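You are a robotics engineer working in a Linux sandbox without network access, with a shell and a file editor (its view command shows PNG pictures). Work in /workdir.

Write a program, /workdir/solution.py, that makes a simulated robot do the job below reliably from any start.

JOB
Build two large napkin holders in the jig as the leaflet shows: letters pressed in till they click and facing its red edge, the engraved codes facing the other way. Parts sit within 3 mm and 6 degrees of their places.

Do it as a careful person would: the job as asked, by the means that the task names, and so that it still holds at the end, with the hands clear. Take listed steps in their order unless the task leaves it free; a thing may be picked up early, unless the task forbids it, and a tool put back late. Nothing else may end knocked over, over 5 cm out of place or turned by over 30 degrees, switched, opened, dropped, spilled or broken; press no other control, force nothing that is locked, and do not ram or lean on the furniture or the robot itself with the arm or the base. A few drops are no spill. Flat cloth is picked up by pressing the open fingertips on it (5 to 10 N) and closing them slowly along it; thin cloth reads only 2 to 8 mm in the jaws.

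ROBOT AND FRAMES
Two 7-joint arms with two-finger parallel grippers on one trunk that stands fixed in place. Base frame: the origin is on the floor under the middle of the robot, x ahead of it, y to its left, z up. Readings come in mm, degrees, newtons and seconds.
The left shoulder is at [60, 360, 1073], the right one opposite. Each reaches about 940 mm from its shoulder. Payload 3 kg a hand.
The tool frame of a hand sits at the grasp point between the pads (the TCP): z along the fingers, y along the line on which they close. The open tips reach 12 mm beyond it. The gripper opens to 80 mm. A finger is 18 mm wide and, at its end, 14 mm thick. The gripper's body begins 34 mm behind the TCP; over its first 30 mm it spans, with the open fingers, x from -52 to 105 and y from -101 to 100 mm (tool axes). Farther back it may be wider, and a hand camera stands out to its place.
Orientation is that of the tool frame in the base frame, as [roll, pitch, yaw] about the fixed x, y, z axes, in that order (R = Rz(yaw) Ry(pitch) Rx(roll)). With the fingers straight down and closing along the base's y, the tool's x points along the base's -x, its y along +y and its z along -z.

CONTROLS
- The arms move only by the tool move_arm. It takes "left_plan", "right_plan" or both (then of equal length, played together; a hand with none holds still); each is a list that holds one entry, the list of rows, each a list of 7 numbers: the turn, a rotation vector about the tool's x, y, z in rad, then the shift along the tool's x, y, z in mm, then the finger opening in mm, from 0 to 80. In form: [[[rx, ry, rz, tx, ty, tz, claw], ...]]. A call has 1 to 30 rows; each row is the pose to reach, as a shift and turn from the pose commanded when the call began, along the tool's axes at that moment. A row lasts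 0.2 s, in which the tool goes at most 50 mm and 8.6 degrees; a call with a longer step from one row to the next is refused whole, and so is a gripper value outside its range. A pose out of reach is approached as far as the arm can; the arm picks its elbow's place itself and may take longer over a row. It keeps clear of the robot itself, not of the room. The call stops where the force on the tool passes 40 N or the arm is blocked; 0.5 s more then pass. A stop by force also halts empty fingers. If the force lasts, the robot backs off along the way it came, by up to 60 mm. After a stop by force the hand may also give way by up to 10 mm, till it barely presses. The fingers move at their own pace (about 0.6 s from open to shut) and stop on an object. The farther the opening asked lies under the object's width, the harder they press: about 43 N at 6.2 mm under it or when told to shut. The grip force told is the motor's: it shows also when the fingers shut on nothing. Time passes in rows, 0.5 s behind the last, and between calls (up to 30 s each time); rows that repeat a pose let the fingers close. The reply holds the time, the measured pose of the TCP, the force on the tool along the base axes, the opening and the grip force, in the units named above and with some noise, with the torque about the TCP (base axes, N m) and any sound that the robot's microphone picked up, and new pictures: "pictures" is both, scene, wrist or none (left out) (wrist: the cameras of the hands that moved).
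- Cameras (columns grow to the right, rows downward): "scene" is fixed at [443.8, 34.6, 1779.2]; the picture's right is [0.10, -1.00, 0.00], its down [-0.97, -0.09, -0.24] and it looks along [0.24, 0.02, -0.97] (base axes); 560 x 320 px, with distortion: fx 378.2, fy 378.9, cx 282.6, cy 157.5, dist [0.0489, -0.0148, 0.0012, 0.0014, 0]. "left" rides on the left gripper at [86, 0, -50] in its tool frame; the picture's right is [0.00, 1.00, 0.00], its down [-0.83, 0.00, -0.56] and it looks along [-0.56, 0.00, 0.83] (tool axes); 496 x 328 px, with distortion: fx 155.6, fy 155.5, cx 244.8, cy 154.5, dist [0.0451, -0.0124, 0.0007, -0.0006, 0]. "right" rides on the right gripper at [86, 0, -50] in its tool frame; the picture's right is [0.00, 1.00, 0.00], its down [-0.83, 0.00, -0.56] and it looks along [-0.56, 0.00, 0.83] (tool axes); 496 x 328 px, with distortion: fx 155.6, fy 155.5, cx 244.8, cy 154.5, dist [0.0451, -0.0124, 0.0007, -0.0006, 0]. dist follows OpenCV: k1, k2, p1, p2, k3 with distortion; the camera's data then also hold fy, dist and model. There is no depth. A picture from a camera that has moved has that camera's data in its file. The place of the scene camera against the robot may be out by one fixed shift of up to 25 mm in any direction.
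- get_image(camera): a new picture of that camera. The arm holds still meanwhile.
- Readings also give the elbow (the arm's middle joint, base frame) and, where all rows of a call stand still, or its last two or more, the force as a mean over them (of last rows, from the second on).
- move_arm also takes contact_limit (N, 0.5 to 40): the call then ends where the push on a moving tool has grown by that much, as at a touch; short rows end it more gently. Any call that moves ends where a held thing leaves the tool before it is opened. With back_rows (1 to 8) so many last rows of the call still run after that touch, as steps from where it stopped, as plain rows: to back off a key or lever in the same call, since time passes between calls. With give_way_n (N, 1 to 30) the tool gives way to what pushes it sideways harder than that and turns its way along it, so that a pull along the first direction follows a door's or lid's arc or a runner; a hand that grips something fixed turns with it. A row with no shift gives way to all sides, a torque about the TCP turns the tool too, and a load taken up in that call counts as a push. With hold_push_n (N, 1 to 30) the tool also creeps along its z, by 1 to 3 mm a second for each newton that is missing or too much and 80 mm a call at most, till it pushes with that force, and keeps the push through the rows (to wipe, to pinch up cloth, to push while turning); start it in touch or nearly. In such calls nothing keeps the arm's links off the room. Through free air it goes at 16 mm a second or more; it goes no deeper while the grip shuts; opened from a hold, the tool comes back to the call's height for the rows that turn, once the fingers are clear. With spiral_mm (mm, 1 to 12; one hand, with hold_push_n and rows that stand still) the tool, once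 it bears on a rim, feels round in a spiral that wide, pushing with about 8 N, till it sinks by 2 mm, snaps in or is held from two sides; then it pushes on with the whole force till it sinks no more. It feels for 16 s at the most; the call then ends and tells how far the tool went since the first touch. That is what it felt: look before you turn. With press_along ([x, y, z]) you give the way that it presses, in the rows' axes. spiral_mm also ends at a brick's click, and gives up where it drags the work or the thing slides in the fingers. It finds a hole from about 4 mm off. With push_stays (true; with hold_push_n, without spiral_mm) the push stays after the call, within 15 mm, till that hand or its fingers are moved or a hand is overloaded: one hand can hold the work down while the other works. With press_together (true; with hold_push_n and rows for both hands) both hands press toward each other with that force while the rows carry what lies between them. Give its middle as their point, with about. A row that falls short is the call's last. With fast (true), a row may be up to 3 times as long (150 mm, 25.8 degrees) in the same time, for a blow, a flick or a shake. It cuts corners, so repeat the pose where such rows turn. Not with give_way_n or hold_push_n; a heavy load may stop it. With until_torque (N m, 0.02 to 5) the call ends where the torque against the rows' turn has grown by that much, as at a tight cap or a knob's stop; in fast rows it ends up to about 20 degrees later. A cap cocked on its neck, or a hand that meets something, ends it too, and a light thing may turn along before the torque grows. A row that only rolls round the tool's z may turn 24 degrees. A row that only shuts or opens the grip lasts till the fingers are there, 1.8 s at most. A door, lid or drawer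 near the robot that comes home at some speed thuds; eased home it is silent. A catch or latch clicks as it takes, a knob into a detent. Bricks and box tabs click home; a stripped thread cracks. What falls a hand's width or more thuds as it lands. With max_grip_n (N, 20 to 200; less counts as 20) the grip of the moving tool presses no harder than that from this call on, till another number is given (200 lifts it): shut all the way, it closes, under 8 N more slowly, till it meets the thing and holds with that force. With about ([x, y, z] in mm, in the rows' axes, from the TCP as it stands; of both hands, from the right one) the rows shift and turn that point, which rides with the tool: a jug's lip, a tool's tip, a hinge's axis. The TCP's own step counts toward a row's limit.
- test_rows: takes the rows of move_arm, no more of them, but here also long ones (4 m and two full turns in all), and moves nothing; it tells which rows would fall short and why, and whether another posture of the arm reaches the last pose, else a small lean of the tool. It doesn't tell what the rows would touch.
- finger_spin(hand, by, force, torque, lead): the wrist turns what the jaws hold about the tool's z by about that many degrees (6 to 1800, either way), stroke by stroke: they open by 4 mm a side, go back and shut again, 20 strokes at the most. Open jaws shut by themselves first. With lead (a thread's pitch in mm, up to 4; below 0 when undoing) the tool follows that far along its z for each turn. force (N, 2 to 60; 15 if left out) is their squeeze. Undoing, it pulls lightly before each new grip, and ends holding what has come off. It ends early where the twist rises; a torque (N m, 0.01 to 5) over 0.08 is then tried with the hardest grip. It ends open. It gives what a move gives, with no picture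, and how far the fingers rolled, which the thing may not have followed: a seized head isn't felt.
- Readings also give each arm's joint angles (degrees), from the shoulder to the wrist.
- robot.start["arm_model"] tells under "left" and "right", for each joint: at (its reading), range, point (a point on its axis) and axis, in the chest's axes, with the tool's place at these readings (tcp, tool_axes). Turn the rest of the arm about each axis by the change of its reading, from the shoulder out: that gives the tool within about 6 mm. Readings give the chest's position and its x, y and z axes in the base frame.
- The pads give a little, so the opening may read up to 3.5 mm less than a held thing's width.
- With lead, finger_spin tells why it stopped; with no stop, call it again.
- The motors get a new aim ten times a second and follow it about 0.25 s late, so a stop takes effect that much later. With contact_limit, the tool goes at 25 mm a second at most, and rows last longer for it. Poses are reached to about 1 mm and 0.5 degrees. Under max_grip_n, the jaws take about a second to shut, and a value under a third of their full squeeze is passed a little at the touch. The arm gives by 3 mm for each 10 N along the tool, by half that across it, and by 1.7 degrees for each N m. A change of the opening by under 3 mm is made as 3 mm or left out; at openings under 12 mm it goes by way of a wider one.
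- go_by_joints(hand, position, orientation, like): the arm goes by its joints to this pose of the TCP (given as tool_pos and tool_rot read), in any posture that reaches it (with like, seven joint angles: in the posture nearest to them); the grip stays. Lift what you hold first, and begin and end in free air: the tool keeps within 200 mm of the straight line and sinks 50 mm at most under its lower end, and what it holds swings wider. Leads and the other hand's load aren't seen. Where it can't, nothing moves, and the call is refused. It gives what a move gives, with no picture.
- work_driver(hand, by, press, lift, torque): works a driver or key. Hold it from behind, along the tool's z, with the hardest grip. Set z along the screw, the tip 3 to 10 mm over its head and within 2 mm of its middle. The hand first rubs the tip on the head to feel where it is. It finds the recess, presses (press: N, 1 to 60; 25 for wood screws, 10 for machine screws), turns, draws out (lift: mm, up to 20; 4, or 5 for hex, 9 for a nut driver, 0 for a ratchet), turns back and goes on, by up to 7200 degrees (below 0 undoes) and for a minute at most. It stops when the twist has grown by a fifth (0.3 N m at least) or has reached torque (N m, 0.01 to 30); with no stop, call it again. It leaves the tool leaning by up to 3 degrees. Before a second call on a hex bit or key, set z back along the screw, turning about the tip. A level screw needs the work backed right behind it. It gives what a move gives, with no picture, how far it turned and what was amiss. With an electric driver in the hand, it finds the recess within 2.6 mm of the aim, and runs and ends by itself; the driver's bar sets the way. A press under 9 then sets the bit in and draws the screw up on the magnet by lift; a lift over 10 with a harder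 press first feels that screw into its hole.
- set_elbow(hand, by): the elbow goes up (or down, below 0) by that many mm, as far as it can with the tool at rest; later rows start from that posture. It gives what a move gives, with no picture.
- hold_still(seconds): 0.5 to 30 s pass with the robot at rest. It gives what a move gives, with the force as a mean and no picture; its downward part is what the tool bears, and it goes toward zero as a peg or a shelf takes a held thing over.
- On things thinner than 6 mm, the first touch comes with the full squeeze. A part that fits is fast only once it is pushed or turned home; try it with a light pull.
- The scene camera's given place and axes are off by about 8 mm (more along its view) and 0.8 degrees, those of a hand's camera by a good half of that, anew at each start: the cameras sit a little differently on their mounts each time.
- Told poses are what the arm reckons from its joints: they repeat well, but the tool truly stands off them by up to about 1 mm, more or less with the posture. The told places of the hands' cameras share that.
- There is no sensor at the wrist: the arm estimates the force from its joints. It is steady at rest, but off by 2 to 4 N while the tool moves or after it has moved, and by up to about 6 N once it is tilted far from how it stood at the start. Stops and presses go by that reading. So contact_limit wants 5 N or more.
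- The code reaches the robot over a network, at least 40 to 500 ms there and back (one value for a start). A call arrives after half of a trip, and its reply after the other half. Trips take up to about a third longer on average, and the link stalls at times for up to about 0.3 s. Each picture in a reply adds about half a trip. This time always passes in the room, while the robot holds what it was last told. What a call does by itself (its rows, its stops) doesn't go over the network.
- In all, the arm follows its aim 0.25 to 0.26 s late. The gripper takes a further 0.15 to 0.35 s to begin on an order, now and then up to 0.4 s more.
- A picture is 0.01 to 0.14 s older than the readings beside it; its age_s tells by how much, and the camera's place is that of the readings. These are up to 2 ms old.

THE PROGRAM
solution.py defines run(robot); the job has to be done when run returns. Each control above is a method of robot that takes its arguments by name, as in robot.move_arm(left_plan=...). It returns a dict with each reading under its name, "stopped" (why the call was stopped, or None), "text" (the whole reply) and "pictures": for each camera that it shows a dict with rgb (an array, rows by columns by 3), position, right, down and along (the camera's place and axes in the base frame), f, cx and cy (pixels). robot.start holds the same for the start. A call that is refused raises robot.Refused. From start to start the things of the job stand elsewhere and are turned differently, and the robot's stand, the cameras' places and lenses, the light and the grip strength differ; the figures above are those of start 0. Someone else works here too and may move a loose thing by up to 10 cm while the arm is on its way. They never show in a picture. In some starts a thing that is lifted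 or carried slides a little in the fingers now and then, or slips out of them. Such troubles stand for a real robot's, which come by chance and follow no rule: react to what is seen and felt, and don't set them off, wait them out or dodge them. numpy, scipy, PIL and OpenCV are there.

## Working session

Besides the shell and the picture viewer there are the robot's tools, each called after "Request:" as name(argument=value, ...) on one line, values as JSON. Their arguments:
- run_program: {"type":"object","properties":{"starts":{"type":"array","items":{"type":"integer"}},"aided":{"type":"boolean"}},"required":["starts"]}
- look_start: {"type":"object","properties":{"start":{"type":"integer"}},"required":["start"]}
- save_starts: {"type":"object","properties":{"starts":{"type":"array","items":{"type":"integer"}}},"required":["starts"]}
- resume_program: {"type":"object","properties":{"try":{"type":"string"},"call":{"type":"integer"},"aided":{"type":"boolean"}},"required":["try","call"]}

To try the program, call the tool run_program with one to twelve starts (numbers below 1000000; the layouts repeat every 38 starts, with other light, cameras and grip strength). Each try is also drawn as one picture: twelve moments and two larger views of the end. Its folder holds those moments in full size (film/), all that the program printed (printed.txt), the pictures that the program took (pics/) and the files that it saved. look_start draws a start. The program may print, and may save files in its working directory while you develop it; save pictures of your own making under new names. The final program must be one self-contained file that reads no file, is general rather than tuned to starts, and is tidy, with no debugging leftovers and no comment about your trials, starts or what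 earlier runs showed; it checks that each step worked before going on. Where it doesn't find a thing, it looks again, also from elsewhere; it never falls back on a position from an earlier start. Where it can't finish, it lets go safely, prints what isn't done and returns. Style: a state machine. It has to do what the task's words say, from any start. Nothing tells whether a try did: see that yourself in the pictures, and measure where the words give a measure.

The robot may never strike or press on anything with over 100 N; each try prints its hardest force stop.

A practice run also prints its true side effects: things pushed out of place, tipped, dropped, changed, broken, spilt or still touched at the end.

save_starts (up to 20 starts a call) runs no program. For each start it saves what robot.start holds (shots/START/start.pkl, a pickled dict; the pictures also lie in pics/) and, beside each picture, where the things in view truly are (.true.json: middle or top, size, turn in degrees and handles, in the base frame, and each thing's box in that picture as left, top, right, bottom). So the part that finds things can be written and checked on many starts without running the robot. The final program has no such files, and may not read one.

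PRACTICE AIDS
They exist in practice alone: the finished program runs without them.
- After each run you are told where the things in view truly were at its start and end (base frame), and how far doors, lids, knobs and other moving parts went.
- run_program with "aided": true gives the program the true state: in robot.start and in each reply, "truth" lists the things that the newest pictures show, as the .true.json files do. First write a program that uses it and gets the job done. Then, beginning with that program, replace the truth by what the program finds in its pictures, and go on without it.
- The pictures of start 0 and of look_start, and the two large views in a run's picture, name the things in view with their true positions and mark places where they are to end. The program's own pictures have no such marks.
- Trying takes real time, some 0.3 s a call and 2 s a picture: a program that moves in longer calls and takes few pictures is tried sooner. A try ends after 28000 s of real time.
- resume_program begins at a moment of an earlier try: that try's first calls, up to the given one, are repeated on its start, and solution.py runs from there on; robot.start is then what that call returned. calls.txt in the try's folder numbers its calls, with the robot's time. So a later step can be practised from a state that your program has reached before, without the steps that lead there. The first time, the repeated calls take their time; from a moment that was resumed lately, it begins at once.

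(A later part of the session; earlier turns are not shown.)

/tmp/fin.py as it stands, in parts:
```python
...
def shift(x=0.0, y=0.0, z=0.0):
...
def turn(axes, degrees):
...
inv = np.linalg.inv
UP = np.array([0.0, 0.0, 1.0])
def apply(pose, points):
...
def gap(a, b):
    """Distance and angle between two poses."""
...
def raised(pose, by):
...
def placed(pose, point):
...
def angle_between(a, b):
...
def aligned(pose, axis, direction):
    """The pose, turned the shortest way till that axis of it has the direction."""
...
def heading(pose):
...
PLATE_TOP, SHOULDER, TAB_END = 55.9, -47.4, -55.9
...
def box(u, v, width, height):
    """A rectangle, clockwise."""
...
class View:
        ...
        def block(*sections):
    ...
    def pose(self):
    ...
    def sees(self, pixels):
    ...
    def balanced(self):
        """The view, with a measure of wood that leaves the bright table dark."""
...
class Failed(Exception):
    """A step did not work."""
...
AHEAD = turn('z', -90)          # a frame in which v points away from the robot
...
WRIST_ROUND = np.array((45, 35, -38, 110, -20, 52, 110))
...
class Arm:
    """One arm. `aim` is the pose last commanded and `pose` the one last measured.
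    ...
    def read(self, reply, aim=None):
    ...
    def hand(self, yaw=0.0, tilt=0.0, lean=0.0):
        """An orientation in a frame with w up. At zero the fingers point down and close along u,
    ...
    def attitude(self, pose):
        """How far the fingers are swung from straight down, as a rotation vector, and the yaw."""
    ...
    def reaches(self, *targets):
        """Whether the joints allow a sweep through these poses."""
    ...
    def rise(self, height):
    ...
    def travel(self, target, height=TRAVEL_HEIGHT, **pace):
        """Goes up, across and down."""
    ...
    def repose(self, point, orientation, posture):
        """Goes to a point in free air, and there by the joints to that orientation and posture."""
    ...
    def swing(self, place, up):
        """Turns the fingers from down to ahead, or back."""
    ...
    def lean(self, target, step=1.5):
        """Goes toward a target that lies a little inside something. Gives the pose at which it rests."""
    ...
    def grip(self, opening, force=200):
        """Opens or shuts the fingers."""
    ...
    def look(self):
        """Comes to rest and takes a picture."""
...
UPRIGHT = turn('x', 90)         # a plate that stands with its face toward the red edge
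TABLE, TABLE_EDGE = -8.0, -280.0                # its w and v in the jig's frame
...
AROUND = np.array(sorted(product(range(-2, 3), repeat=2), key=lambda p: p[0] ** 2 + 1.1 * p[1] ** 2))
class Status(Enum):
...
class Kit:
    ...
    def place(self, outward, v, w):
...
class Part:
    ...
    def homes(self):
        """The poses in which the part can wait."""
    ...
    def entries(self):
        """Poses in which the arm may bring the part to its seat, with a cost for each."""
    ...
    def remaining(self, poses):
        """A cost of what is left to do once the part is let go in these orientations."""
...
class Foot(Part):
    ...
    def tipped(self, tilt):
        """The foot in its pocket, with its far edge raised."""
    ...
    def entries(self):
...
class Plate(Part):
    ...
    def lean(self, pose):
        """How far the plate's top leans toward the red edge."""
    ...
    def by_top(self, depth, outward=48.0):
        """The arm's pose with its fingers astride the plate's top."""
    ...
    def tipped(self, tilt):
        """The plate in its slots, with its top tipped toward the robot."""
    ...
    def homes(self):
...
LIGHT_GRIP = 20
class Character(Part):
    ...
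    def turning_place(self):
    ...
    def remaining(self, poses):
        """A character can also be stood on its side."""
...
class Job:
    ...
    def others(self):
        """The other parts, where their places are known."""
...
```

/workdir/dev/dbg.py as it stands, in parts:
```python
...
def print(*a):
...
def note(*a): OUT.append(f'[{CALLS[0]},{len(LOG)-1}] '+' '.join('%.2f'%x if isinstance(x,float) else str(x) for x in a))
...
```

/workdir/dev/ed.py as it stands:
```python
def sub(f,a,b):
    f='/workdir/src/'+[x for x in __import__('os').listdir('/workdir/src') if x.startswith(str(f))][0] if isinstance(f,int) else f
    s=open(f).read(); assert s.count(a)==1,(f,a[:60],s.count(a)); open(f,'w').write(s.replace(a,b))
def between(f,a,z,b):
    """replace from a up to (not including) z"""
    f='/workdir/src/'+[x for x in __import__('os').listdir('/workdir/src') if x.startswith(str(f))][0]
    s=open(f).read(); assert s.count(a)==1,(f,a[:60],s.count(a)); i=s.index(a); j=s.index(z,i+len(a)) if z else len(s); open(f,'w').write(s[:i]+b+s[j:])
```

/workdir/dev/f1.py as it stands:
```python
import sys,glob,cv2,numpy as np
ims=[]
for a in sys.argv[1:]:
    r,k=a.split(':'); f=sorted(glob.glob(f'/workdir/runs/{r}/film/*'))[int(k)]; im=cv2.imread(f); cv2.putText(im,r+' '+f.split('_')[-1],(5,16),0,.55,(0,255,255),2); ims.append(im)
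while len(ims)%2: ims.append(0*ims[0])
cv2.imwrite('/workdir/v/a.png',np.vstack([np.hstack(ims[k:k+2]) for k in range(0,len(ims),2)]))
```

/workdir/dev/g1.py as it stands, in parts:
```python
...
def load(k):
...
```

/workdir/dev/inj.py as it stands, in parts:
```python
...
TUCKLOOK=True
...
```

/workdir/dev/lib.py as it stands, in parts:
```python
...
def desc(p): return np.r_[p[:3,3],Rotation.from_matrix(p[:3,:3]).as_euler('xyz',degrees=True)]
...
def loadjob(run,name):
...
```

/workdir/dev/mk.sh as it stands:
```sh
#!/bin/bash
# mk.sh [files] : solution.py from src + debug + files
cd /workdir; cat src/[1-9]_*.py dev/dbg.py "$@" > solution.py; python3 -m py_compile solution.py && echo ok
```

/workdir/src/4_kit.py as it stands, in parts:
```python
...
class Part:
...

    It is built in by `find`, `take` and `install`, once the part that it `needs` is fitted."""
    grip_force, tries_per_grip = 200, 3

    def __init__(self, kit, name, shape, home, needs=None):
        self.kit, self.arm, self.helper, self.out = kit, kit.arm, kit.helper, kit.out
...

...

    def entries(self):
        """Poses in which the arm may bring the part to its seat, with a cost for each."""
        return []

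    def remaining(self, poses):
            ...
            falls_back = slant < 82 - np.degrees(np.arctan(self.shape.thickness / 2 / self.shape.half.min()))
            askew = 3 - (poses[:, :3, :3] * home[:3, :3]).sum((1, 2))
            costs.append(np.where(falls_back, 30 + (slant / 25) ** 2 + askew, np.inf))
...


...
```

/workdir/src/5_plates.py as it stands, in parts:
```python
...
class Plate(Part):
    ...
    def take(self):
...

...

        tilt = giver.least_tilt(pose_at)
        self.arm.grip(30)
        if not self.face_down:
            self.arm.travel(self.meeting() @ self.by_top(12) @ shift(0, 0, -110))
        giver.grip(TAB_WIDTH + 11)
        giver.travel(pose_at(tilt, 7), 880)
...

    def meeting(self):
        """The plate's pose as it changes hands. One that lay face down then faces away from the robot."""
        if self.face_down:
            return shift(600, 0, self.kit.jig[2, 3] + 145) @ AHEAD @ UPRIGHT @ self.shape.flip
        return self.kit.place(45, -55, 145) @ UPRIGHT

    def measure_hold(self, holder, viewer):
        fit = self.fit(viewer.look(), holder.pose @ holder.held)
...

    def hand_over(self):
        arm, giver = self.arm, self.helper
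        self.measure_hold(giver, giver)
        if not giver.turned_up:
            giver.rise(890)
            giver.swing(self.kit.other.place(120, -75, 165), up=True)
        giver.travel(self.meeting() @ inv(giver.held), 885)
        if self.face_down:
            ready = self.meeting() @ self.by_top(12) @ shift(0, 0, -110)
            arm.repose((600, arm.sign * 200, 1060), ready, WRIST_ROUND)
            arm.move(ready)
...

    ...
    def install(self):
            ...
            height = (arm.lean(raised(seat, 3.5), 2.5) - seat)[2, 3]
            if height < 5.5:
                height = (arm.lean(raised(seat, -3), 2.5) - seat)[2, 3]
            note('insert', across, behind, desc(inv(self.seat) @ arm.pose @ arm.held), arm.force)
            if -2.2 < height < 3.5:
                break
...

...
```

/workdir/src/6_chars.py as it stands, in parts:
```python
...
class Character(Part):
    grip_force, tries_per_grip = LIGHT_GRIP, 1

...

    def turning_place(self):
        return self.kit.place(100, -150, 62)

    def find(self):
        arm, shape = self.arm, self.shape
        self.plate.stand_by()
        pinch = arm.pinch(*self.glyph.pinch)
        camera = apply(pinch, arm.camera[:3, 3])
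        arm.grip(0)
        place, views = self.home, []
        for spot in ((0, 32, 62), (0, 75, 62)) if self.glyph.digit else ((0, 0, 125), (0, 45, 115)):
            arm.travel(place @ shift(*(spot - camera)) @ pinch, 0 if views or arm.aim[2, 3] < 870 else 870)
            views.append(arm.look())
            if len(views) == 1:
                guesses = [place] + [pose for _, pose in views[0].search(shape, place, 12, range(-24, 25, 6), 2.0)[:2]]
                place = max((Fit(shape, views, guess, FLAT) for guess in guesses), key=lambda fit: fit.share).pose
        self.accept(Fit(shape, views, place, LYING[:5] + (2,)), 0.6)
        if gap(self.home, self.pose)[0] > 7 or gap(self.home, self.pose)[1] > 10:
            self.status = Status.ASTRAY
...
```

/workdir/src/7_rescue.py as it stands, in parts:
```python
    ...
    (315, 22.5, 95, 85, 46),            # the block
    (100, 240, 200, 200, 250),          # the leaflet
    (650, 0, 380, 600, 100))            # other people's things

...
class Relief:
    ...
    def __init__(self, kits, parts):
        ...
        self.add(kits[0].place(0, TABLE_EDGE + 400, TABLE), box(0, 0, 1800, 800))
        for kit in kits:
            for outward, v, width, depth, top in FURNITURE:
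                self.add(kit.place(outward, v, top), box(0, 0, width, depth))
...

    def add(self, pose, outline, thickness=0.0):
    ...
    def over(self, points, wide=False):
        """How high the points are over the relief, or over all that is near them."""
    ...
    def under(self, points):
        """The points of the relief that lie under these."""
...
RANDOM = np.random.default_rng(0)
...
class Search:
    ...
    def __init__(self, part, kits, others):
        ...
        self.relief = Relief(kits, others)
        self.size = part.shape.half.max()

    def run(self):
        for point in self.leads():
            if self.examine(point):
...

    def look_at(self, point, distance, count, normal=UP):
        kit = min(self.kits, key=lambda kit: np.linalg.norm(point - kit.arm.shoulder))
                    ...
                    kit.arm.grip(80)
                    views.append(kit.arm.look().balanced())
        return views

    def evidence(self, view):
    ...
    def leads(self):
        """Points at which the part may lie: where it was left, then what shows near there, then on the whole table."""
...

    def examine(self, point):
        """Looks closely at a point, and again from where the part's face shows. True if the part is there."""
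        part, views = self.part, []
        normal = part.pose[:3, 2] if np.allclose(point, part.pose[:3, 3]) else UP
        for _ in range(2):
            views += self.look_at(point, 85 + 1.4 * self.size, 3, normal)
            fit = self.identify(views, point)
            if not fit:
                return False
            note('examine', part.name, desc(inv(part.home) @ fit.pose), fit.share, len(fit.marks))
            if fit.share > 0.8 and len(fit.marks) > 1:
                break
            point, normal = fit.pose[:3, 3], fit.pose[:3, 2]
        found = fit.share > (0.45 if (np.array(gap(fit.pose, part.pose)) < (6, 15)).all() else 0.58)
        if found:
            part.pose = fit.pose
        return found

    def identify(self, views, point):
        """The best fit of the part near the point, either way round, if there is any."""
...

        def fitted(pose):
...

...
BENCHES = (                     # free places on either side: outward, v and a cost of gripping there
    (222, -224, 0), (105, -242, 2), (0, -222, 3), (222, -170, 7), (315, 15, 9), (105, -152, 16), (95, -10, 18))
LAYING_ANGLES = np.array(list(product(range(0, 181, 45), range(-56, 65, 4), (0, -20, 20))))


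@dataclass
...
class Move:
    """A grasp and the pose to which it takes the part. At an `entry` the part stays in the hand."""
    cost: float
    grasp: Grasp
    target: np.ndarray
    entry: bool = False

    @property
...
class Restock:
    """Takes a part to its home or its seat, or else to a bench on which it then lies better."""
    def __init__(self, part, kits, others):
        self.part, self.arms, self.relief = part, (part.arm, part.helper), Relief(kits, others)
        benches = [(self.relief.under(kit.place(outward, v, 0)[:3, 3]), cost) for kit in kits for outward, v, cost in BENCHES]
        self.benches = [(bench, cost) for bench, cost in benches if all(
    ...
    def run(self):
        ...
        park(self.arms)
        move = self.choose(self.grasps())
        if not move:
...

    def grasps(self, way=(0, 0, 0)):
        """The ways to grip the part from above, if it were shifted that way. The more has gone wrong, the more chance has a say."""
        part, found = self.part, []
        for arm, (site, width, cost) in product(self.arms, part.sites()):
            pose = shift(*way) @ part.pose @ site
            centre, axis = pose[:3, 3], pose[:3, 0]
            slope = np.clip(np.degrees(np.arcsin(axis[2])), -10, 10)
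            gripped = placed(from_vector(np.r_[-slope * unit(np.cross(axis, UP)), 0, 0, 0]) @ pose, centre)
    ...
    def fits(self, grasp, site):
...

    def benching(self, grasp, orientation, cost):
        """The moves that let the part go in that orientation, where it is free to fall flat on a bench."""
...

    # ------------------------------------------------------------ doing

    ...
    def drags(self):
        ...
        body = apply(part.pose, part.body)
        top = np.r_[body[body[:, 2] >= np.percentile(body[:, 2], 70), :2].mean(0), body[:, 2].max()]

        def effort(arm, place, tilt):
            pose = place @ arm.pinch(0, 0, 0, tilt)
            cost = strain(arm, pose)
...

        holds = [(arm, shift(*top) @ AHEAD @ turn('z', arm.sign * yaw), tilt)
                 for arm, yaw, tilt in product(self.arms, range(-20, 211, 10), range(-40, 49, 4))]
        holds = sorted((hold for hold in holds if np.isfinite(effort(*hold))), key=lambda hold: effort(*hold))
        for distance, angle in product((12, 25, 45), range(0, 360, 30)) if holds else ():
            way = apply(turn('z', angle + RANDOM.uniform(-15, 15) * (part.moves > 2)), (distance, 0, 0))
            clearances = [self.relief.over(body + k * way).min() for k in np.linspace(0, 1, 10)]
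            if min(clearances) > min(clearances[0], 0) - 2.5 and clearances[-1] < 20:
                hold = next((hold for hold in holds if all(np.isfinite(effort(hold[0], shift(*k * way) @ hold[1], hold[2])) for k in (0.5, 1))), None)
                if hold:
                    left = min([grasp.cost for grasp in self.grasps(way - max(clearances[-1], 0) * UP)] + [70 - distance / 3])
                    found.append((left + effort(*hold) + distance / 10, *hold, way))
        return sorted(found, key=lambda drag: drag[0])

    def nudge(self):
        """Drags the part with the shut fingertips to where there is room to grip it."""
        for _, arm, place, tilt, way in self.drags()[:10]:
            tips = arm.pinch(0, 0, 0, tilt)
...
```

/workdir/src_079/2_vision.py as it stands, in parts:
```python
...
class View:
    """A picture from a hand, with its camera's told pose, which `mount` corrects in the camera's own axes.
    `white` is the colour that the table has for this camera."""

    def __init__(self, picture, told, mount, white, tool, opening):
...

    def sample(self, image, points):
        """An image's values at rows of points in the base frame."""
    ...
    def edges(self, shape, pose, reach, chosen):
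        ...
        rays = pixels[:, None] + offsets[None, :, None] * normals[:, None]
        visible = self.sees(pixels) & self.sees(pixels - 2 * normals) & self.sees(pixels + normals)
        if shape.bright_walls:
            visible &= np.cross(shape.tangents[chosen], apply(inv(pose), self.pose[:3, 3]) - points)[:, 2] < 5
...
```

```bash
cd /workdir; cat > /tmp/e3.py <<'EOF'
exec(open('/workdir/dev/ed.py').read())
# vision: screens
sub(2,'''    `white` is the colour that the table has for this camera."""
''','''    `white` is the colour that the table has for this camera, and `screens` are parts that may hide others."""
    screens = ()
''')
sub(2,'''    def sample(self, image, points):''','''    def screened(self, points):
        """Which of the points lie behind a screen."""
        hidden = np.zeros(len(points), bool)
        for part in self.screens:
            eye, ends = apply(inv(part.pose), self.pose[:3, 3]), apply(inv(part.pose), points)
            share = (eye[2] + part.shape.thickness / 2) / (eye[2] - ends[:, 2])
            hidden |= (0 < share) & (share < 0.99) & (np.abs(eye + share[:, None] * (ends - eye))[:, :2] < part.shape.half + 2).all(1)
        return hidden

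    def sample(self, image, points):''')
sub(2,"self.sees(pixels - 2 * normals) & self.sees(pixels + normals)\n","self.sees(pixels - 2 * normals) & self.sees(pixels + normals) & ~self.screened(apply(pose, points))\n")
# kit
sub(4,'''    It is built in by `find`, `take` and `install`, once the part that it `needs` is fitted."""
    grip_force, tries_per_grip = 200, 3
''','''    It is built in by `find`, `take` and `install`, once the part that it `needs` is fitted.
    The pads turn it by up to `give` degrees as they shut on it."""
    grip_force, tries_per_grip, give = 200, 3, 3
''')
sub(6,'grip_force, tries_per_grip = LIGHT_GRIP, 1','grip_force, tries_per_grip, give = LIGHT_GRIP, 1, 10')
sub(4,'''    def entries(self):
        """Poses in which the arm may bring the part to its seat, with a cost for each."""''','''    def entries(self, grasp):
        """Poses from which the part can be installed with that grasp, with a cost for each."""''')
sub(4,'''    def entries(self):
        return [(self.tipped(tilt), tilt / 4) for tilt in (1, 8, 15, 22)]''','''    def entries(self, grasp):
        return [(self.tipped(tilt), tilt / 4) for tilt in (1, 8, 15, 22) if grasp.arm is self.arm]''')
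sub(4,'askew = 3 - (poses[:, :3, :3] * home[:3, :3]).sum((1, 2))','askew = 6 - 2 * (poses[:, :3, :3] * home[:3, :3]).sum((1, 2))')
# plates
sub(5,'''    def entries(self):
        return [(self.tipped(tilt), tilt / 2) for tilt in (0, 4, 8)]''','''    def entries(self, grasp):
        """The arm can take the plate to its slots, and the helper can hand it over if it holds it as it would at the block."""
        if grasp.arm is self.arm:
            return [(self.tipped(tilt), tilt / 2) for tilt in (0, 4, 8)]
        tool = inv(grasp.held)
        if tool[0, 3] * self.out < 0 and tool[1, 3] < SHOULDER and tool[1, 0] > 0.85 and tool[1, 2] > -0.3:
            return [(raised(self.turning_place(), -25) @ self.helper.hand() @ grasp.held, 10 * (tool[2, 2] > 0))]
        return []''')
sub(5,'''        self.arm.grip(30)
        if not self.face_down:
            self.arm.travel(self.meeting() @ self.by_top(12) @ shift(0, 0, -110))
''','''        if not self.face_down:
            self.await_plate(False)
''')
between(5,'''    def meeting(self):''','''    def measure_hold(self, holder''','''    def turning_place(self):
        return self.kit.other.place(120, -75, 165)

    def meeting(self, backward):
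        """The plate's pose as it changes hands. One that lay face down is then backward."""
        if backward:
            return shift(600, 0, self.kit.jig[2, 3] + 145) @ AHEAD @ UPRIGHT @ self.shape.flip
        return self.kit.place(45, -55, 145) @ UPRIGHT

    def await_plate(self, backward):
        arm, ready = self.arm, self.meeting(backward) @ self.by_top(12) @ shift(0, 0, -110)
        if gap(arm.aim, ready)[0] > 1:
            arm.grip(30)
            if backward:
                arm.repose((600, arm.sign * 200, 1060), ready, WRIST_ROUND)
            arm.travel(ready)

''')
between(5,'''        self.measure_hold(giver, giver)
        if not giver.turned_up:''','''        self.measure_hold(giver, giver)
        plate = ''','''        self.measure_hold(giver, giver)
        backward = giver.held[2, 2] > 0
        if not giver.turned_up:
            giver.rise(890)
            giver.swing(self.turning_place(), up=True)
        giver.travel(self.meeting(backward) @ inv(giver.held), 885)
        self.await_plate(backward)
''')
sub(5,'''        if self.face_down:
            giver.move(shift(-30''','''        if backward:
            giver.move(shift(-30''')
sub(5,'''            if height < 5.5:''','''            if height < 7.2:''')
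sub(5,'''            if -2.2 < height < 3.5:''','''            if -2.2 < height < 3.5 + abs(self.lean(seat @ arm.held)) / 4:''')
# rescue
sub(7,'''                    views.append(kit.arm.look().balanced())
''','''                    views.append(kit.arm.look().balanced())
                    views[-1].screens = self.others
''')
between(7,'''        self.size = part.shape.half.max()
''','''    def look_at(''','''        self.size, self.fits = part.shape.half.max(), []

    def run(self):
        """Examines the leads till one is sure, or else takes the likeliest."""
        fit = next(filter(None, map(self.examine, self.leads())), None) or max(self.fits, key=lambda fit: fit.share, default=None)
        if not fit or fit.share < 0.42:
            raise Failed('it was not found')
        self.part.pose = fit.pose

''')
between(7,'''    def examine(self, point):''','''    def identify(''','''    def examine(self, point):
        """Looks closely at a point, and again from where the part's face shows. Gives the fit, if the part is surely there."""
        part, views = self.part, []
        normal = part.pose[:3, 2] if np.allclose(point, part.pose[:3, 3]) else UP
        for _ in range(2):
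            views += self.look_at(point, 85 + 1.4 * self.size, 3, normal)
            fit = self.identify(views, point)
            if not fit:
                return None
            note('examine', part.name, desc(inv(part.home) @ fit.pose), fit.share, len(fit.marks))
            if fit.share > 0.8 and len(fit.marks) > 1:
                break
            point, normal = fit.pose[:3, 3], fit.pose[:3, 2]
        self.fits.append(fit)
        return fit if fit.share > (0.45 if (np.array(gap(fit.pose, part.pose)) < (6, 15)).all() else 0.58) else None

''')
sub(7,'''(105, -152, 16), (95, -10, 18))
''','''(105, -152, 16), (95, -10, 18))
WIDE_BENCHES = (                # those for plates and feet
    (222, -224, 0), (315, -200.5, 0), (315, 15, 5), (105, -152, 0), (0, -152, 0), (95, -10, 5))
''')
sub(7,'''    """A grasp and the pose to which it takes the part. At an `entry` the part stays in the hand."""
    cost: float
    grasp: Grasp
    target: np.ndarray
    entry: bool = False
''','''    """A grasp and the pose to which it takes the part. At an `entry` the part stays in the hand."""
    cost: float
    grasp: Grasp
    target: np.ndarray
    entry: bool
''')
between(7,'''        benches = [(self.relief.under(''','''    def run(self):
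        """Makes''','''        self.wide, self.outlooks = part.shape.half.max() > 40, []
        loose = np.vstack([np.zeros(3)] + [apply(other.pose, other.body) for other in others if other.status is not Status.FITTED])
        benches = [(self.relief.under(kit.place(outward, v, 0)[:3, 3]), cost) for kit in kits for outward, v, cost in (WIDE_BENCHES if self.wide else BENCHES)]
        self.benches = [(bench, cost) for bench, cost in benches if np.linalg.norm((loose - bench)[:, :2], axis=1).min() > part.shape.half.min() + 5]

''')
sub(7,'move = self.choose(self.grasps())','move = self.choose(self.grasps(self.part.pose))')
sub(7,'''    def grasps(self, way=(0, 0, 0)):
        """The ways to grip the part from above, if it were shifted that way. The more''','''    def grasps(self, lying):
        """The ways to grip the part from above where it is lying. The more''')
sub(7,'pose = shift(*way) @ part.pose @ site','pose = lying @ site')
sub(7,'np.arcsin(axis[2])), -10, 10)','np.arcsin(axis[2])), -part.give, part.give)')
between(7,'''    def benching(self''','''    # ------------------------------------------------------------ doing''','''    def finishing(self, grasps):
        """The moves that take the part to a home or to an entry."""
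        part, moves = self.part, []
        for grasp in grasps:
            for home in part.homes():
                moves += self.placing(grasp, home, 2 * (grasp.arm is part.helper) + 10 * (home[2, 2] < 0))
            for target, cost in part.entries(grasp):
                moves += self.placing(grasp, target, cost, True)
        return moves

    def outlook(self, pose):
        """The cost of finishing from that pose, up to a limit. Only so many poses are worked out."""
        known = [cost for other, cost in self.outlooks if (np.array(gap(other, pose)) < (10, 20)).all()]
        if known or len(self.outlooks) > 15:
            return min(known + [40])
        self.outlooks.append((pose, min([move.cost for move in self.finishing(self.grasps(pose))] + [40])))
        return self.outlooks[-1][1]

    def benching(self, grasp, orientation, cost, best):
        """The moves that let the part go in that orientation, where it is free to fall flat on a bench.
        Those that may cost less than the `best` so far are rated by what they lead to."""
        part, moves = self.part, []
        flat = aligned(orientation, 2, UP if orientation[2, 2] > -0.17 else -UP)
        pivot = part.body[apply(orientation, part.body)[:, 2].argmin()]
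        for bench, awkward in self.benches:
            lying = placed(flat, bench)
            heights = self.relief.under(apply(lying, part.body))[:, 2] - bench[2]
            if heights.max() < part.shape.half.max() / 8 and heights.min() > -100:
                target = shift(*apply(lying, pivot) - apply(orientation, pivot)) @ orientation
                target, lying = (raised(pose, -self.relief.over(apply(pose, part.body)).min()) for pose in (target, lying))
                distance, degrees = gap(part.pose, target)
                for move in self.placing(grasp, target, cost + awkward + distance / 60 + 25 * (distance < 40 and degrees < 30) - 10):
                    move.cost += self.outlook(lying if abs(orientation[2, 2]) > 0.16 else target) if move.cost < best else 40
                    moves.append(move)
        return moves

    def choose(self, grasps):
        """The cheapest move with one of these grasps that the joints allow, or None."""
        part, tried = self.part, Counter()
        moves = [move for move in self.finishing(grasps) if not (move.entry and part.status is Status.HELD)]
        hands = {arm: np.array([AHEAD @ arm.hand(*angles) for angles in LAYING_ANGLES]) for arm in self.arms}
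        left = np.reshape([part.remaining(hands[grasp.arm] @ grasp.held) for grasp in grasps], (-1, len(LAYING_ANGLES)))
        least = left + np.reshape([grasp.cost for grasp in grasps], (-1, 1)) + (LAYING_ANGLES[:, 1:] ** 2).sum(1) / 20 ** 2
        for g, k in zip(*np.unravel_index(np.argsort(least, None), least.shape)):
            grasp, best = grasps[g], min([move.cost for move in moves] + [200])
            if np.isinf(least[g, k]) or len(moves) > (60 if least[g, k] > best else 1000):
                break
            tried[grasp.arm, k] += 1
            if tried[grasp.arm, k] < 6:
                moves += self.benching(grasp, hands[grasp.arm][k] @ grasp.held, left[g, k], best)
        moves.sort(key=lambda move: move.cost)
        moves = moves[:10] + moves[10::len(moves) // 20 + 1]
        return next((move for move in moves if move.grasp.arm.reaches(raised(move.grasp.tool, 50), move.grasp.tool, move.tool)), None)

''')
between(7,'''        top = np.r_[body[body[:, 2] >=''','''
        def effort(arm''','''        tops = [np.r_[body[body[:, 2] >= np.percentile(body[:, 2], 70), :2].mean(0), body[:, 2].max()]]
        if self.wide and abs(part.pose[2, 2]) > 0.8:
            tops = apply(part.pose, [(*(0.75 * part.shape.half * way), -part.shape.thickness * (part.pose[2, 2] < 0)) for way in AROUND[:9]])
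''')
between(7,'''        holds = [(arm, shift(*top)''','''    def nudge(''','''        holds = [(arm, shift(*top) @ AHEAD @ turn('z', arm.sign * yaw), tilt)
                 for arm, top, yaw, tilt in product(self.arms, tops, range(-20, 211, 10), range(-40, 49, 4))]
        efforts = [effort(*hold) for hold in holds]
        holds = [holds[k] for k in np.argsort(efforts)[:400] if np.isfinite(efforts[k])]
        for distance, angle in product((25, 50, 90) if self.wide else (12, 25, 45), range(0, 360, 30)) if holds else ():
            way = apply(turn('z', angle + RANDOM.uniform(-15, 15) * (part.moves > 2)), (distance, 0, 0))
            clearances = [self.relief.over(body + k * way).min() for k in np.linspace(0, 1, 10)]
            if min(clearances) > min(clearances[0], 0) - 2.5 and clearances[-1] < 20:
                hold = next((hold for hold in holds if all(np.isfinite(effort(hold[0], shift(*k * way) @ hold[1], hold[2])) for k in (0.5, 1))), None)
                if hold:
                    lying = shift(*way - max(clearances[-1], 0) * UP) @ part.pose
                    left = min([grasp.cost for grasp in self.grasps(lying)] + [60 + gap(lying, part.kit.place(0, -170, 0))[0] / 20 - distance / 4])
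                    found.append((left + effort(*hold) + distance / 10, *hold, way))
        return sorted(found, key=lambda drag: drag[0])

''')
EOF
python3 /tmp/e3.py; cat > dev/k3.py <<'EOF'
exec(open('/workdir/dev/lib.py').read())
import time
Arm.reaches=lambda self,*t: True
def D(job,p): return '%s y%.0f t%.0f'%(apply(inv(job.kits[0].jig),p[:3,3]).round(0),heading(inv(job.kits[0].jig)@p),angle_between(p[:3,2],UP))
for a in sys.argv[1:]:
    run,name=a.split('/'); job=loadjob(run,name); part=job.part; part.failures=part.moves=0
    print('##',a,D(job,part.pose))
    for step in range(5):
        t=time.time(); r=Restock(part,job.kits,job.others()); G=r.grasps(part.pose); m=r.choose(G)
        if not m:
            d=r.drags(); print('  grasps',len(G),'drags',len(d),d and (round(d[0][0]),d[0][1].side,d[0][3],d[0][4].round()),'%.0fs'%(time.time()-t))
            if not d: break
            part.pose=shift(*d[0][4])@part.pose; part.pose=raised(part.pose,-max(r.relief.over(apply(part.pose,part.body)).min(),0)); part.moves+=1; continue
        print('  %s w%.0f g%.0f c%.0f'%(m.grasp.arm.side,m.grasp.width,m.grasp.cost,m.cost),m.grasp.arm.attitude(m.grasp.tool)[[0,1,3]].round(),D(job,m.target),'ENTRY'*m.entry,[round(c) for _,c in r.outlooks],'%.0fs'%(time.time()-t))
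        p=m.target
        if m.entry or min(gap(p,h)[0]+gap(p,h)[1] for h in part.homes())<3: break
        if abs(p[2,2])>0.16:
            f=aligned(p,2,UP if p[2,2]>0 else -UP); pv=part.body[apply(p,part.body)[:,2].argmin()]; p=shift(*apply(p,pv)-apply(f,pv))@f; p=raised(p,-r.relief.over(apply(p,part.body)).min())
        part.pose=p; part.moves+=1
EOF
python3 dev/k3.py 081_start0/RESTOCK:right_drilled_plate 081_start0/RESTOCK:right_drilled_plate+ 081_start26/RESTOCK:left_drilled_plate 081_start26/RESTOCK:left_drilled_plate+ 081_start28/RESTOCK:right_drilled_plate 081_start33/RESTOCK:right_engraved_plate 081_start17/RESTOCK:right_engraved_plate 081_start2/RESTOCK:left_drilled_plate 081_start9/RESTOCK:right_engraved_plate 081_start9/RESTOCK:left_N
```

```text
## 081_start0/RESTOCK:right_drilled_plate [221. -84.  35.] y-163 t130
  left w27 g5 c52 [ 0.  0. 16.] [-308. -181.   71.] y-175 t139  [40, 40, 40, 40, 40, 40, 40, 40, 12, 40, 12, 40, 40, 40, 40, 40] 4s
  left w27 g2 c12 [-0. -0. 11.] [-162.  -16.  128.] y180 t180 ENTRY [] 1s
## 081_start0/RESTOCK:right_drilled_plate+ [315.  18.  46.] y-135 t180
  grasps 0 drags 27 (5, 'right', 0, array([ 0., 25.,  0.])) 3s
  right w27 g2 c48 [  0.   0. 135.] [-310. -200.   18.] y-180 t160  [40, 40, 40, 12, 40, 40, 40, 40, 40, 40, 40, 40, 40] 3s
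  left w27 g2 c12 [-0. -0.  0.] [-162.  -16.  128.] y180 t180 ENTRY [] 1s
## 081_start26/RESTOCK:left_drilled_plate [-319.  -67.   48.] y176 t90
  left w27 g1 c36 [ -1. -16.  -4.] [-315. -176.   38.] y0 t50  [2, 12, 2, 40] 1s
  right w27 g2 c2 [ 0.  0. -0.] [ 78. -15. 134.] y0 t0 ENTRY [] 1s
## 081_start26/RESTOCK:left_drilled_plate+ [309.  23.  51.] y49 t0
  grasps 0 drags 27 (5, 'right', 0, array([13., 22.,  0.])) 3s
  right w27 g2 c33 [  0.   0. 131.] [ 309. -197.   26.] y2 t20  [2, 2, 2, 9, 4] 1s
  right w27 g2 c4 [ 0.  0. -1.] [314.  24.  51.] y0 t0  [] 1s
## 081_start28/RESTOCK:right_drilled_plate [-128.  100.   16.] y179 t21
  grasps 0 drags 4 (72, 'left', -28, array([-22., -13.,   0.])) 1s
  grasps 0 drags 6 (11, 'left', -16, array([-25.,  43.,   0.])) 1s
  left w27 g5 c37 [ -1. -32. 179.] [ 95. -11.  19.] y0 t11  [40, 2, 2, 40, 40] 1s
  left w27 g2 c2 [-0. -0.  0.] [-78. -16. 134.] y-0 t0 ENTRY [] 1s
## 081_start33/RESTOCK:right_engraved_plate [79. 38.  8.] y-179 t164
  grasps 0 drags 0 [] 2s
## 081_start17/RESTOCK:right_engraved_plate [429.   3.  -9.] y-93 t180
  grasps 0 drags 0 [] 1s
## 081_start2/RESTOCK:left_drilled_plate [75. 33. 16.] y53 t2
  right w27 g3 c7 [-13.  10. 128.] [315.  24.  52.] y0 t0  [] 1s
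## 081_start9/RESTOCK:right_engraved_plate [61. 22. 67.] y-180 t90
  right w27 g12 c20 [  0. -40. 180.] [-315.   22.   51.] y-0 t0  [] 1s
## 081_start9/RESTOCK:left_N [ -69. -129.   13.] y-0 t0
  left w39 g2 c2 [-0. -0.  0.] [ -61. -141.   12.] y-0 t0  [] 1s<string>:2063: RuntimeWarning: invalid value encountered in arcsin
```

```bash
cd /workdir; python3 - <<'EOF'
import json,glob
for s in (0,6,9,28):
    T=json.load(open(glob.glob(f'/workdir/shots/{s}/pics/*scene.true.json')[0])); T=T if isinstance(T,list) else T.get('things',T)
    print(s,[{k:v for k,v in t.items() if k!='box'} for t in T if 'large' not in t['name']])
EOF
tail -22 runs/081_start6/notes.txt | cut -c1-170; python3 dev/f1.py 081_start6:10 081_start6:11
```

```text
0 []
6 []
9 []
28 []
[1523,305] foot [-0.    0.03  0.01 -0.2  -0.16  0.12] [-0.44 -0.02  0.13 -0.5  -0.58  0.59] 1.00
[1528,307] find right engraved plate [ 0.23 -0.47  1.67  0.06  0.03 -0.22] 0.67 0
[1528,307] == TAKE:right_engraved_plate 2042
[1532,307] joints right [ 40.  39. -36.  86. -14.  68. 105.] 7.5
[1535,307] seize right engraved plate 5.00 5.50
[1539,307] joints right [ 21.  28. -22.  98.  12.  56.  -6.] 3.4
[1540,307] joints right [  -1.   30.   -8.   95.   43.   67. -119.] 3.5
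[1541,307] == INSTALL:right_engraved_plate 2073
[1544,307] joints left [  24.   -8.   -6.  148. -148.   33.  -22.] 4.2
[1547,308] rear [-0.12  1.49 -0.88 -0.61  0.91 -0.51] 0.62
[1548,308] INJECT right engraved plate [94. 14. 72.]
[1557,308] insert 0.00 0.00 [ 0.57 14.26  3.04  5.89 -0.17 -0.31] [-1.9  1.9 25.4]
[1565,308] insert -1.60 0.00 [-1.36 12.96  3.2   5.18  0.14  0.14] [-1.2 -2.8 30. ]
[1571,308] insert 1.60 0.00 [ 1.06 12.84  2.74  5.09  0.1   0.04] [-3.   3.5 29.5]
[1575,308] insert 0.00 -1.30 [ 0.67 12.32  4.43  4.84 -0.03  0.06] [-2.2  1.3 26.4]
[1579,308] insert 0.00 1.30 [ 0.38 12.02  1.77  5.08 -0.1  -0.06] [-2.8 -0.9 27.9]
[1587,308] insert -1.60 -1.30 [-1.45 11.04  4.69  4.69 -0.11  0.27] [-0.6 -3.  20.5]
[1595,308] insert -1.60 1.30 [-1.74 11.05  2.46  5.41 -0.03 -0.08] [-1.6 -3.7 15.6]
[1603,308] insert 1.60 -1.30 [ 1.79 11.3   4.74  4.75  0.13 -0.04] [-0.2  1.6 11.6]
[1606,308] insert 1.60 1.30 [ 1.45 10.75  2.6   5.25 -0.01  0.03] [-1.2  1.5 10.4]
[1606,308] FAILED INSTALL right engraved plate its tabs did not find their slots
[1606,308] == RECOVER:right_engraved_plate 2286
```

View /workdir/v/a.png

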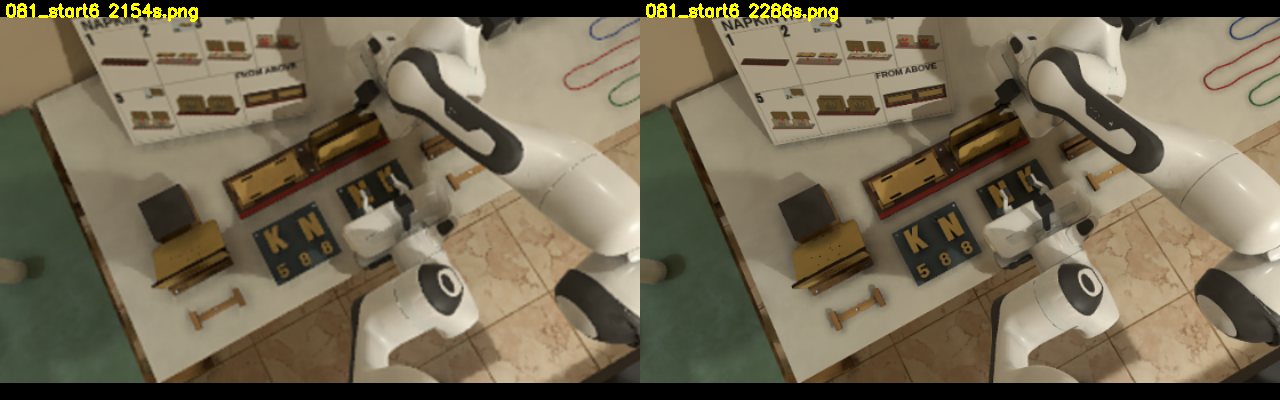

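```bash
cd /workdir; python3 - <<'EOF'
import pickle,glob,numpy as np
seen={}
for d in sorted(glob.glob('/workdir/runs/0[78]*')):
    s=int(d.split('start')[1])
    if s in seen: continue
    try: L=pickle.load(open(d+'/log.pkl','rb'))
    except: continue
    T=[t for l in L for t in (l['truth'] or [])]
    lf=[t for t in T if 'leaflet' in t['name']]; K=[t for t in T if 'letter k' in t['name']]
    if lf and K and L[0]['call']<20:
        F=K[0]['centre'][0]-71; ys=sorted({round(t['centre'][1]) for t in K[:30]}); cy=(ys[0]+ys[-1])/2
        t=lf[0]; seen[s]=1; print(s,'v',round(t['centre'][0]-F-200.5),'u',round(cy-t['centre'][1]),'w',t['centre'][2]-748,t['yaw'],t.get('tilt'),t.get('size'))
EOF
```

```text
1 v 242 u -88 w 125.0 -81.0 0 [420.0, 193.0, 265.0]
11 v 252 u -114 w 125.0 -84.0 0 [420.0, 193.0, 265.0]
13 v 212 u -1 w 125.0 -93.0 0 [420.0, 193.0, 265.0]
19 v 202 u 76 w 125.0 -91.0 0 [420.0, 193.0, 265.0]
5 v 222 u -12 w 125.0 -91.0 0 [420.0, 193.0, 265.0]
9 v 242 u -22 w 125.0 -95.0 0 [420.0, 193.0, 265.0]
15 v 256 u 23 w 125.0 -79.0 0 [420.0, 193.0, 265.0]
20 v 268 u 94 w 125.0 -83.0 0 [420.0, 193.0, 265.0]
22 v 174 u 4 w 125.0 -82.0 0 [420.0, 193.0, 265.0]
28 v 236 u 97 w 125.0 -86.0 0 [420.0, 193.0, 265.0]
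33 v 268 u 57 w 125.0 -87.0 0 [420.0, 193.0, 265.0]
```

```bash
cd /workdir; cat > /tmp/e4.py <<'EOF'
exec(open('/workdir/dev/ed.py').read())
sub(7,"    (100, 240, 200, 200, 250),          # the leaflet\n","")
sub(7,'''        for kit in kits:
            for outward, v, width''','''        self.add(kits[0].place(0, 90, TABLE) @ turn('x', 54), box(0, 160, 560, 320))        # the leaflet
        for kit in kits:
            for outward, v, width''')
sub(7,'np.clip(np.degrees(np.arcsin(axis[2])), -part.give','np.clip(90 - angle_between(axis, UP), -part.give')
EOF
python3 /tmp/e4.py; python3 dev/k3.py 081_start33/RESTOCK:right_engraved_plate  081_start28/RESTOCK:right_drilled_plate; cat dev/g1.py
```

```text
## 081_start33/RESTOCK:right_engraved_plate [79. 38.  8.] y-179 t164
  grasps 0 drags 3 (17, 'right', 0, array([ -0., -90.,   0.])) 2s
  left w27 g10 c50 [  1. -56.   1.] [ 315. -167.   43.] y0 t60  [12, 12, 40, 13, 40, 40, 40, 12, 40, 40, 40, 40, 40, 40, 2] 3s
  left w27 g2 c2 [0. 0. 0.] [-78. -16. 134.] y-0 t0 ENTRY [] 1s
## 081_start28/RESTOCK:right_drilled_plate [-128.  100.   16.] y179 t21
  grasps 0 drags 7 (61, 'left', 16, array([ -0., -90.,   0.])) 1s
  grasps 0 drags 6 (62, 'left', 20, array([ -0., -90.,   0.])) 1s
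  grasps 0 drags 7 (62, 'left', 20, array([ 0., 90.,  0.])) 1s
  grasps 0 drags 4 (62, 'left', 20, array([  0., -90.,   0.])) 1s
  grasps 0 drags 7 (68, 'left', 20, array([-0., 50.,  0.])) 1s
exec(open('/workdir/dev/lib.py').read())
import time
from multiprocessing import Pool
cv2.setNumThreads(1)
SETS=pickle.load(open('/workdir/dev/sets.pkl','rb')); REF=pickle.load(open('/workdir/dev/ref.pkl','rb')); POSES=pickle.load(open('/workdir/dev/poses.pkl','rb'))
Arm.reaches=lambda self,*t: True
def load(k):
    s=SETS[k]; job=thaw(s['job'],None); part=job.parts[s['part']]; part.status=Status.ASTRAY; part.failures=1
    for a in job.arms: a.white=REF[s['run']][a.side]; a.load=None
    if isinstance(part,EngravedPlate): part.home=part.block
    return s,job,part
def D(job,p): return '%s y%.0f t%.0f'%(apply(inv(job.kits[0].jig),p[:3,3]).round(0),heading(inv(job.kits[0].jig)@p),angle_between(p[:3,2],UP))
def one(k):
    s,job,part=load(k)
    if POSES[k] is None: return f'{k} none'
    part.pose=POSES[k]; t0=time.time(); r=Restock(part,job.kits,job.others()); t1=time.time()
    G=r.grasps(); t2=time.time()
    m=r.choose(G); t3=time.time()
    txt=f'{k} F{job.kits[0].jig[0,3]-200:.0f} {part.name} {D(job,part.pose)} | {len(G)} {t2-t1:.1f} {t3-t2:.1f}s'
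    if m: txt+=f' | {m.grasp.arm.side[0]} w{m.grasp.width:.0f} c{m.grasp.cost:.0f}/{m.cost:.0f} {m.grasp.arm.attitude(m.grasp.tool)[[0,1,3]].round()} > {m.grasp.arm.attitude(m.tool)[[0,1,3]].round()} '+('ENTRY' if m.entry else 'HOME' if gap(m.target,part.home)[0]<3 and gap(m.target,part.home)[1]<1 else D(job,m.target))
    return txt
if __name__=='__main__':
    ks=[int(a) for a in sys.argv[1:]] or range(len(SETS))
    for r in Pool(2).map(one,ks): print(r)
```

```bash
cd /workdir; sed -i 's/place(0, 90, TABLE) @ turn/place(0, 125, TABLE) @ turn/' src/7_rescue.py; sed -i 's/r.grasps()/r.grasps(part.pose)/; s/part.home=part.block/part.home=part.block; part.racked=False/; s/    part.pose=POSES\[k\];/    job.part=part; part.pose=POSES[k];/' dev/g1.py; time python3 dev/g1.py | cut -c1-150
```

```text
0 F555 left first 8 [-117.   -8.   49.] y115 t152 | 0 0.3 0.0s
1 F555 left 5 [-109. -101.   -2.] y-110 t179 | 0 0.4 0.0s
2 F555 left last 8 [-66. -75.   1.] y101 t90 | 10 0.2 7.5s | r w6 c10/54 [  1. -16. 176.] > [-0. 24. 90.] [   0. -234.    5.] y-59 t66
3 F555 right N [  71. -181.   13.] y-2 t0 | 444 0.3 0.2s | r w52 c0/0 [ 0.  0. 92.] > [ 0.  0. 90.] HOME
4 F605 right 5 [ 81. -67.  -8.] y20 t180 | 7 0.4 10.9s | r w23 c26/144 [  1. -16. 175.] > [  0.   0. 135.] [ 222. -223.   -4.] y59 t164
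5 F605 right last 8 [  48. -179.    9.] y-141 t175 | 1097 0.8 5.3s | l w23 c21/70 [ 23. -51.  24.] > [  0. -64. 180.] [ 222. -208.    7.] y-7 t63
6 F605 right N [  45. -216.   10.] y-152 t27 | 460 0.3 0.2s | r w39 c5/5 [ -8. -14. 151.] > [ 0. -5. -0.] HOME
7 F605 right first 8 [ 119. -198.    9.] y6 t44 | 217 0.4 0.1s | r w28 c5/6 [24.  4. 79.] > [-20.   0.  90.] HOME
8 F605 right last 8 [111. -77.   3.] y8 t33 | 6 0.2 6.5s | r w23 c16/44 [  5. -17. 187.] > [  0.  -8. 180.] [ 222. -216.    6.] y12 t36
9 F605 right K [ 134. -168.    9.] y-31 t12 | 34 0.1 1.1s | r w27 c35/43 [-20. -34.  31.] > [ -0. -31.   0.] HOME
10 F605 right N [  56. -142.   10.] y-33 t10 | 203 0.2 0.1s | r w52 c7/7 [  7.  -4. 123.] > [12. -0. 90.] HOME
11 none
12 F605 left first 8 [-119. -171.   -2.] y119 t180 | 75 0.3 11.1s | l w27 c8/125 [ 0.  0. 59.] > [-0.  4.  0.] [-222. -224.   -7.] y60 t176
13 F605 left 5 [-134. -144.   18.] y40 t1 | 556 0.5 0.2s | l w28 c0/1 [  0.  -0. 130.] > [-1.  0. 90.] HOME
14 F605 left last 8 [-119. -173.   -2.] y122 t180 | 286 0.4 12.0s | r w28 c11/112 [ 17. -27. 148.] > [  0. -52.   0.] [-105. -231.    3.] y-90 t96
15 F605 left K [-163. -129.    9.] y39 t18 | 36 0.1 0.1s | l w59 c15/16 [  0.  -0. 114.] > [18. -5. 75.] HOME
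16 F605 left engraved plate [-310. -105.   66.] y0 t94 | 177 0.2 1.2s | l w27 c2/37 [ 0. 24. -0.] > [ -0. -28.   0.] [ 105. -134.   40.] y0 t42
17 F605 right N [  54. -139.   10.] y146 t10 | 183 0.2 0.1s | r w39 c7/8 [-0.  0. 34.] > [ -0.  -9. 180.] HOME
18 F605 right 5 [ 68. -85.   4.] y-57 t28 | 41 0.3 0.1s | r w30 c18/22 [ -4.  -0. 174.] > [ 22. -12. 120.] HOME
19 F605 left first 8 [-123. -161.    8.] y130 t34 | 179 0.4 0.1s | l w28 c14/14 [  7. -14. 205.] > [17. -5. 75.] HOME
20 F605 left 5 [-115.  -70.   -8.] y32 t180 | 11 0.2 11.8s | l w27 c17/136 [  0. -16. 182.] > [  0.  -0. 135.] [-222. -224.   -4.] y-16 t164
21 F605 left K [-166.  -92.    9.] y3 t15 | 0 0.2 0.0s
22 F605 left N [-109. -159.   12.] y-158 t22 | 311 0.2 0.1s | l w39 c5/6 [11.  4. 22.] > [  0.   5. 180.] HOME
23 F655 left 5 [ -92. -171.   -2.] y-173 t179 | 89 0.4 11.8s | l w28 c13/110 [40.  5. 96.] > [  0. -44. 180.] [ 223. -213.    2.] y-90 t97
24 F655 left last 8 [ -51. -198.   11.] y-161 t180 | 1465 0.8 4.3s | r w27 c18/68 [-25. -50.  26.] > [  0. -60. 180.] [-222. -212.    6.] y-23 t64
25 F505 left foot [-320. -242.    9.] y177 t16 | 179 0.2 2.8s | l w58 c6/40 [ -1. -13.  87.] > [  0.  -0. 180.] [-315.   15.   61.] y-90 t1
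26 F505 right drilled plate [-164.  -38.   12.] y1 t0 | 4 0.1 0.1s | l w27 c5/8 [-0. 24.  1.] > [ 0. 24. -0.] HOME
27 none
28 F605 right N [  57. -138.   12.] y-32 t11 | 206 0.2 0.1s | r w52 c5/5 [  7.  -4. 121.] > [12. -0. 90.] HOME
29 F555 left N [-157.  -69.    5.] y80 t4 | 0 0.2 0.0s
30 F605 right foot [94.  1.  1.] y-180 t180 | 112 0.1 5.7s | r w58 c0/118 [ 8. -0. 90.] > [-0. -4.  0.] [   0. -153.   12.] y-90 t168
31 F605 right engraved plate [89. 84. 75.] y42 t85 | 25 0.1 0.1s | r w27 c11/30 [ 51. -11. 152.] > [  0. -57.  -0.] [-315.   22.   46.] y180 t180
32 none
33 F506 right foot [ 314. -253.    9.] y170 t15 | 294 0.2 3.1s | l w58 c1/37 [-10. -10.  78.] > [-0. -8.  0.] [ 96. -18.  25.] y90 t19
34 F605 right engraved plate [95. 23. 59.] y1 t93 | 116 0.1 0.2s | r w6 c3/3 [ 0. -0. 89.] > [ 0.  0. 90.] ENTRY
35 F605 right drilled plate [-317.    2.   52.] y4 t0 | 0 0.1 0.0s
36 F605 left N [-131. -152.   13.] y-136 t0 | 161 0.2 0.1s | l w39 c2/3 [ 0.  0. 44.] > [ -0.  -0. 180.] HOME
37 F655 left first 8 [-129.  -44.   11.] y64 t86 | 0 0.2 0.0s
38 F655 right last 8 [105. -78.  -4.] y98 t155 | 4 0.2 9.4s | r w28 c14/132 [  1. -16. 184.] > [-0. -0.  0.] [ 223. -222.   -7.] y-75 t174
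39 F505 right first 8 [ 124. -186.    5.] y118 t90 | 140 0.3 6.3s | r w28 c2/35 [-22. -10.  65.] > [-0. 24.  0.] [ 223. -229.    3.] y-90 t42
40 F505 right last 8 [112. -94.   3.] y-120 t1 | 40 0.4 0.1s | r w27 c8/8 [ -0.  -0. 165.] > [ 0.  0. 45.] HOME
41 F605 left 5 [-117.  -75.    2.] y-53 t17 | 19 0.3 0.1s | r w30 c19/21 [  7. -15. 172.] > [  6.  -4. 120.] HOME
42 F605 right K [ 110. -180.   15.] y-80 t20 | 249 0.2 0.1s | r w27 c10/15 [-8. -1. 80.] > [  0. -26.  -0.] HOME
43 F505 right engraved plate [101.  29.  66.] y-180 t87 | 173 0.2 3.6s | r w6 c3/49 [-8. -0. 90.] > [-21.  31.  39.] [ 130. -168.   57.] y-137 t125
real	1m18.840s
user	2m21.005s
sys	0m1.060s
```

```bash
cd /workdir; cat > dev/cfg.py <<'EOF'
PROB=((0.04,7),(0.08,6),(0.4,12)); MOSTINJ=2; CAP=4200; SEED=5; PUSHLOOK=True; TUCKLOOK=False
import warnings; warnings.filterwarnings('ignore')
EOF
dev/mk.sh dev/inj.py dev/cfg.py; python3 dev/final.py /tmp/fin.py | tail -1
```

```text
ok
undefined: set() lines 2340 longest 161
```

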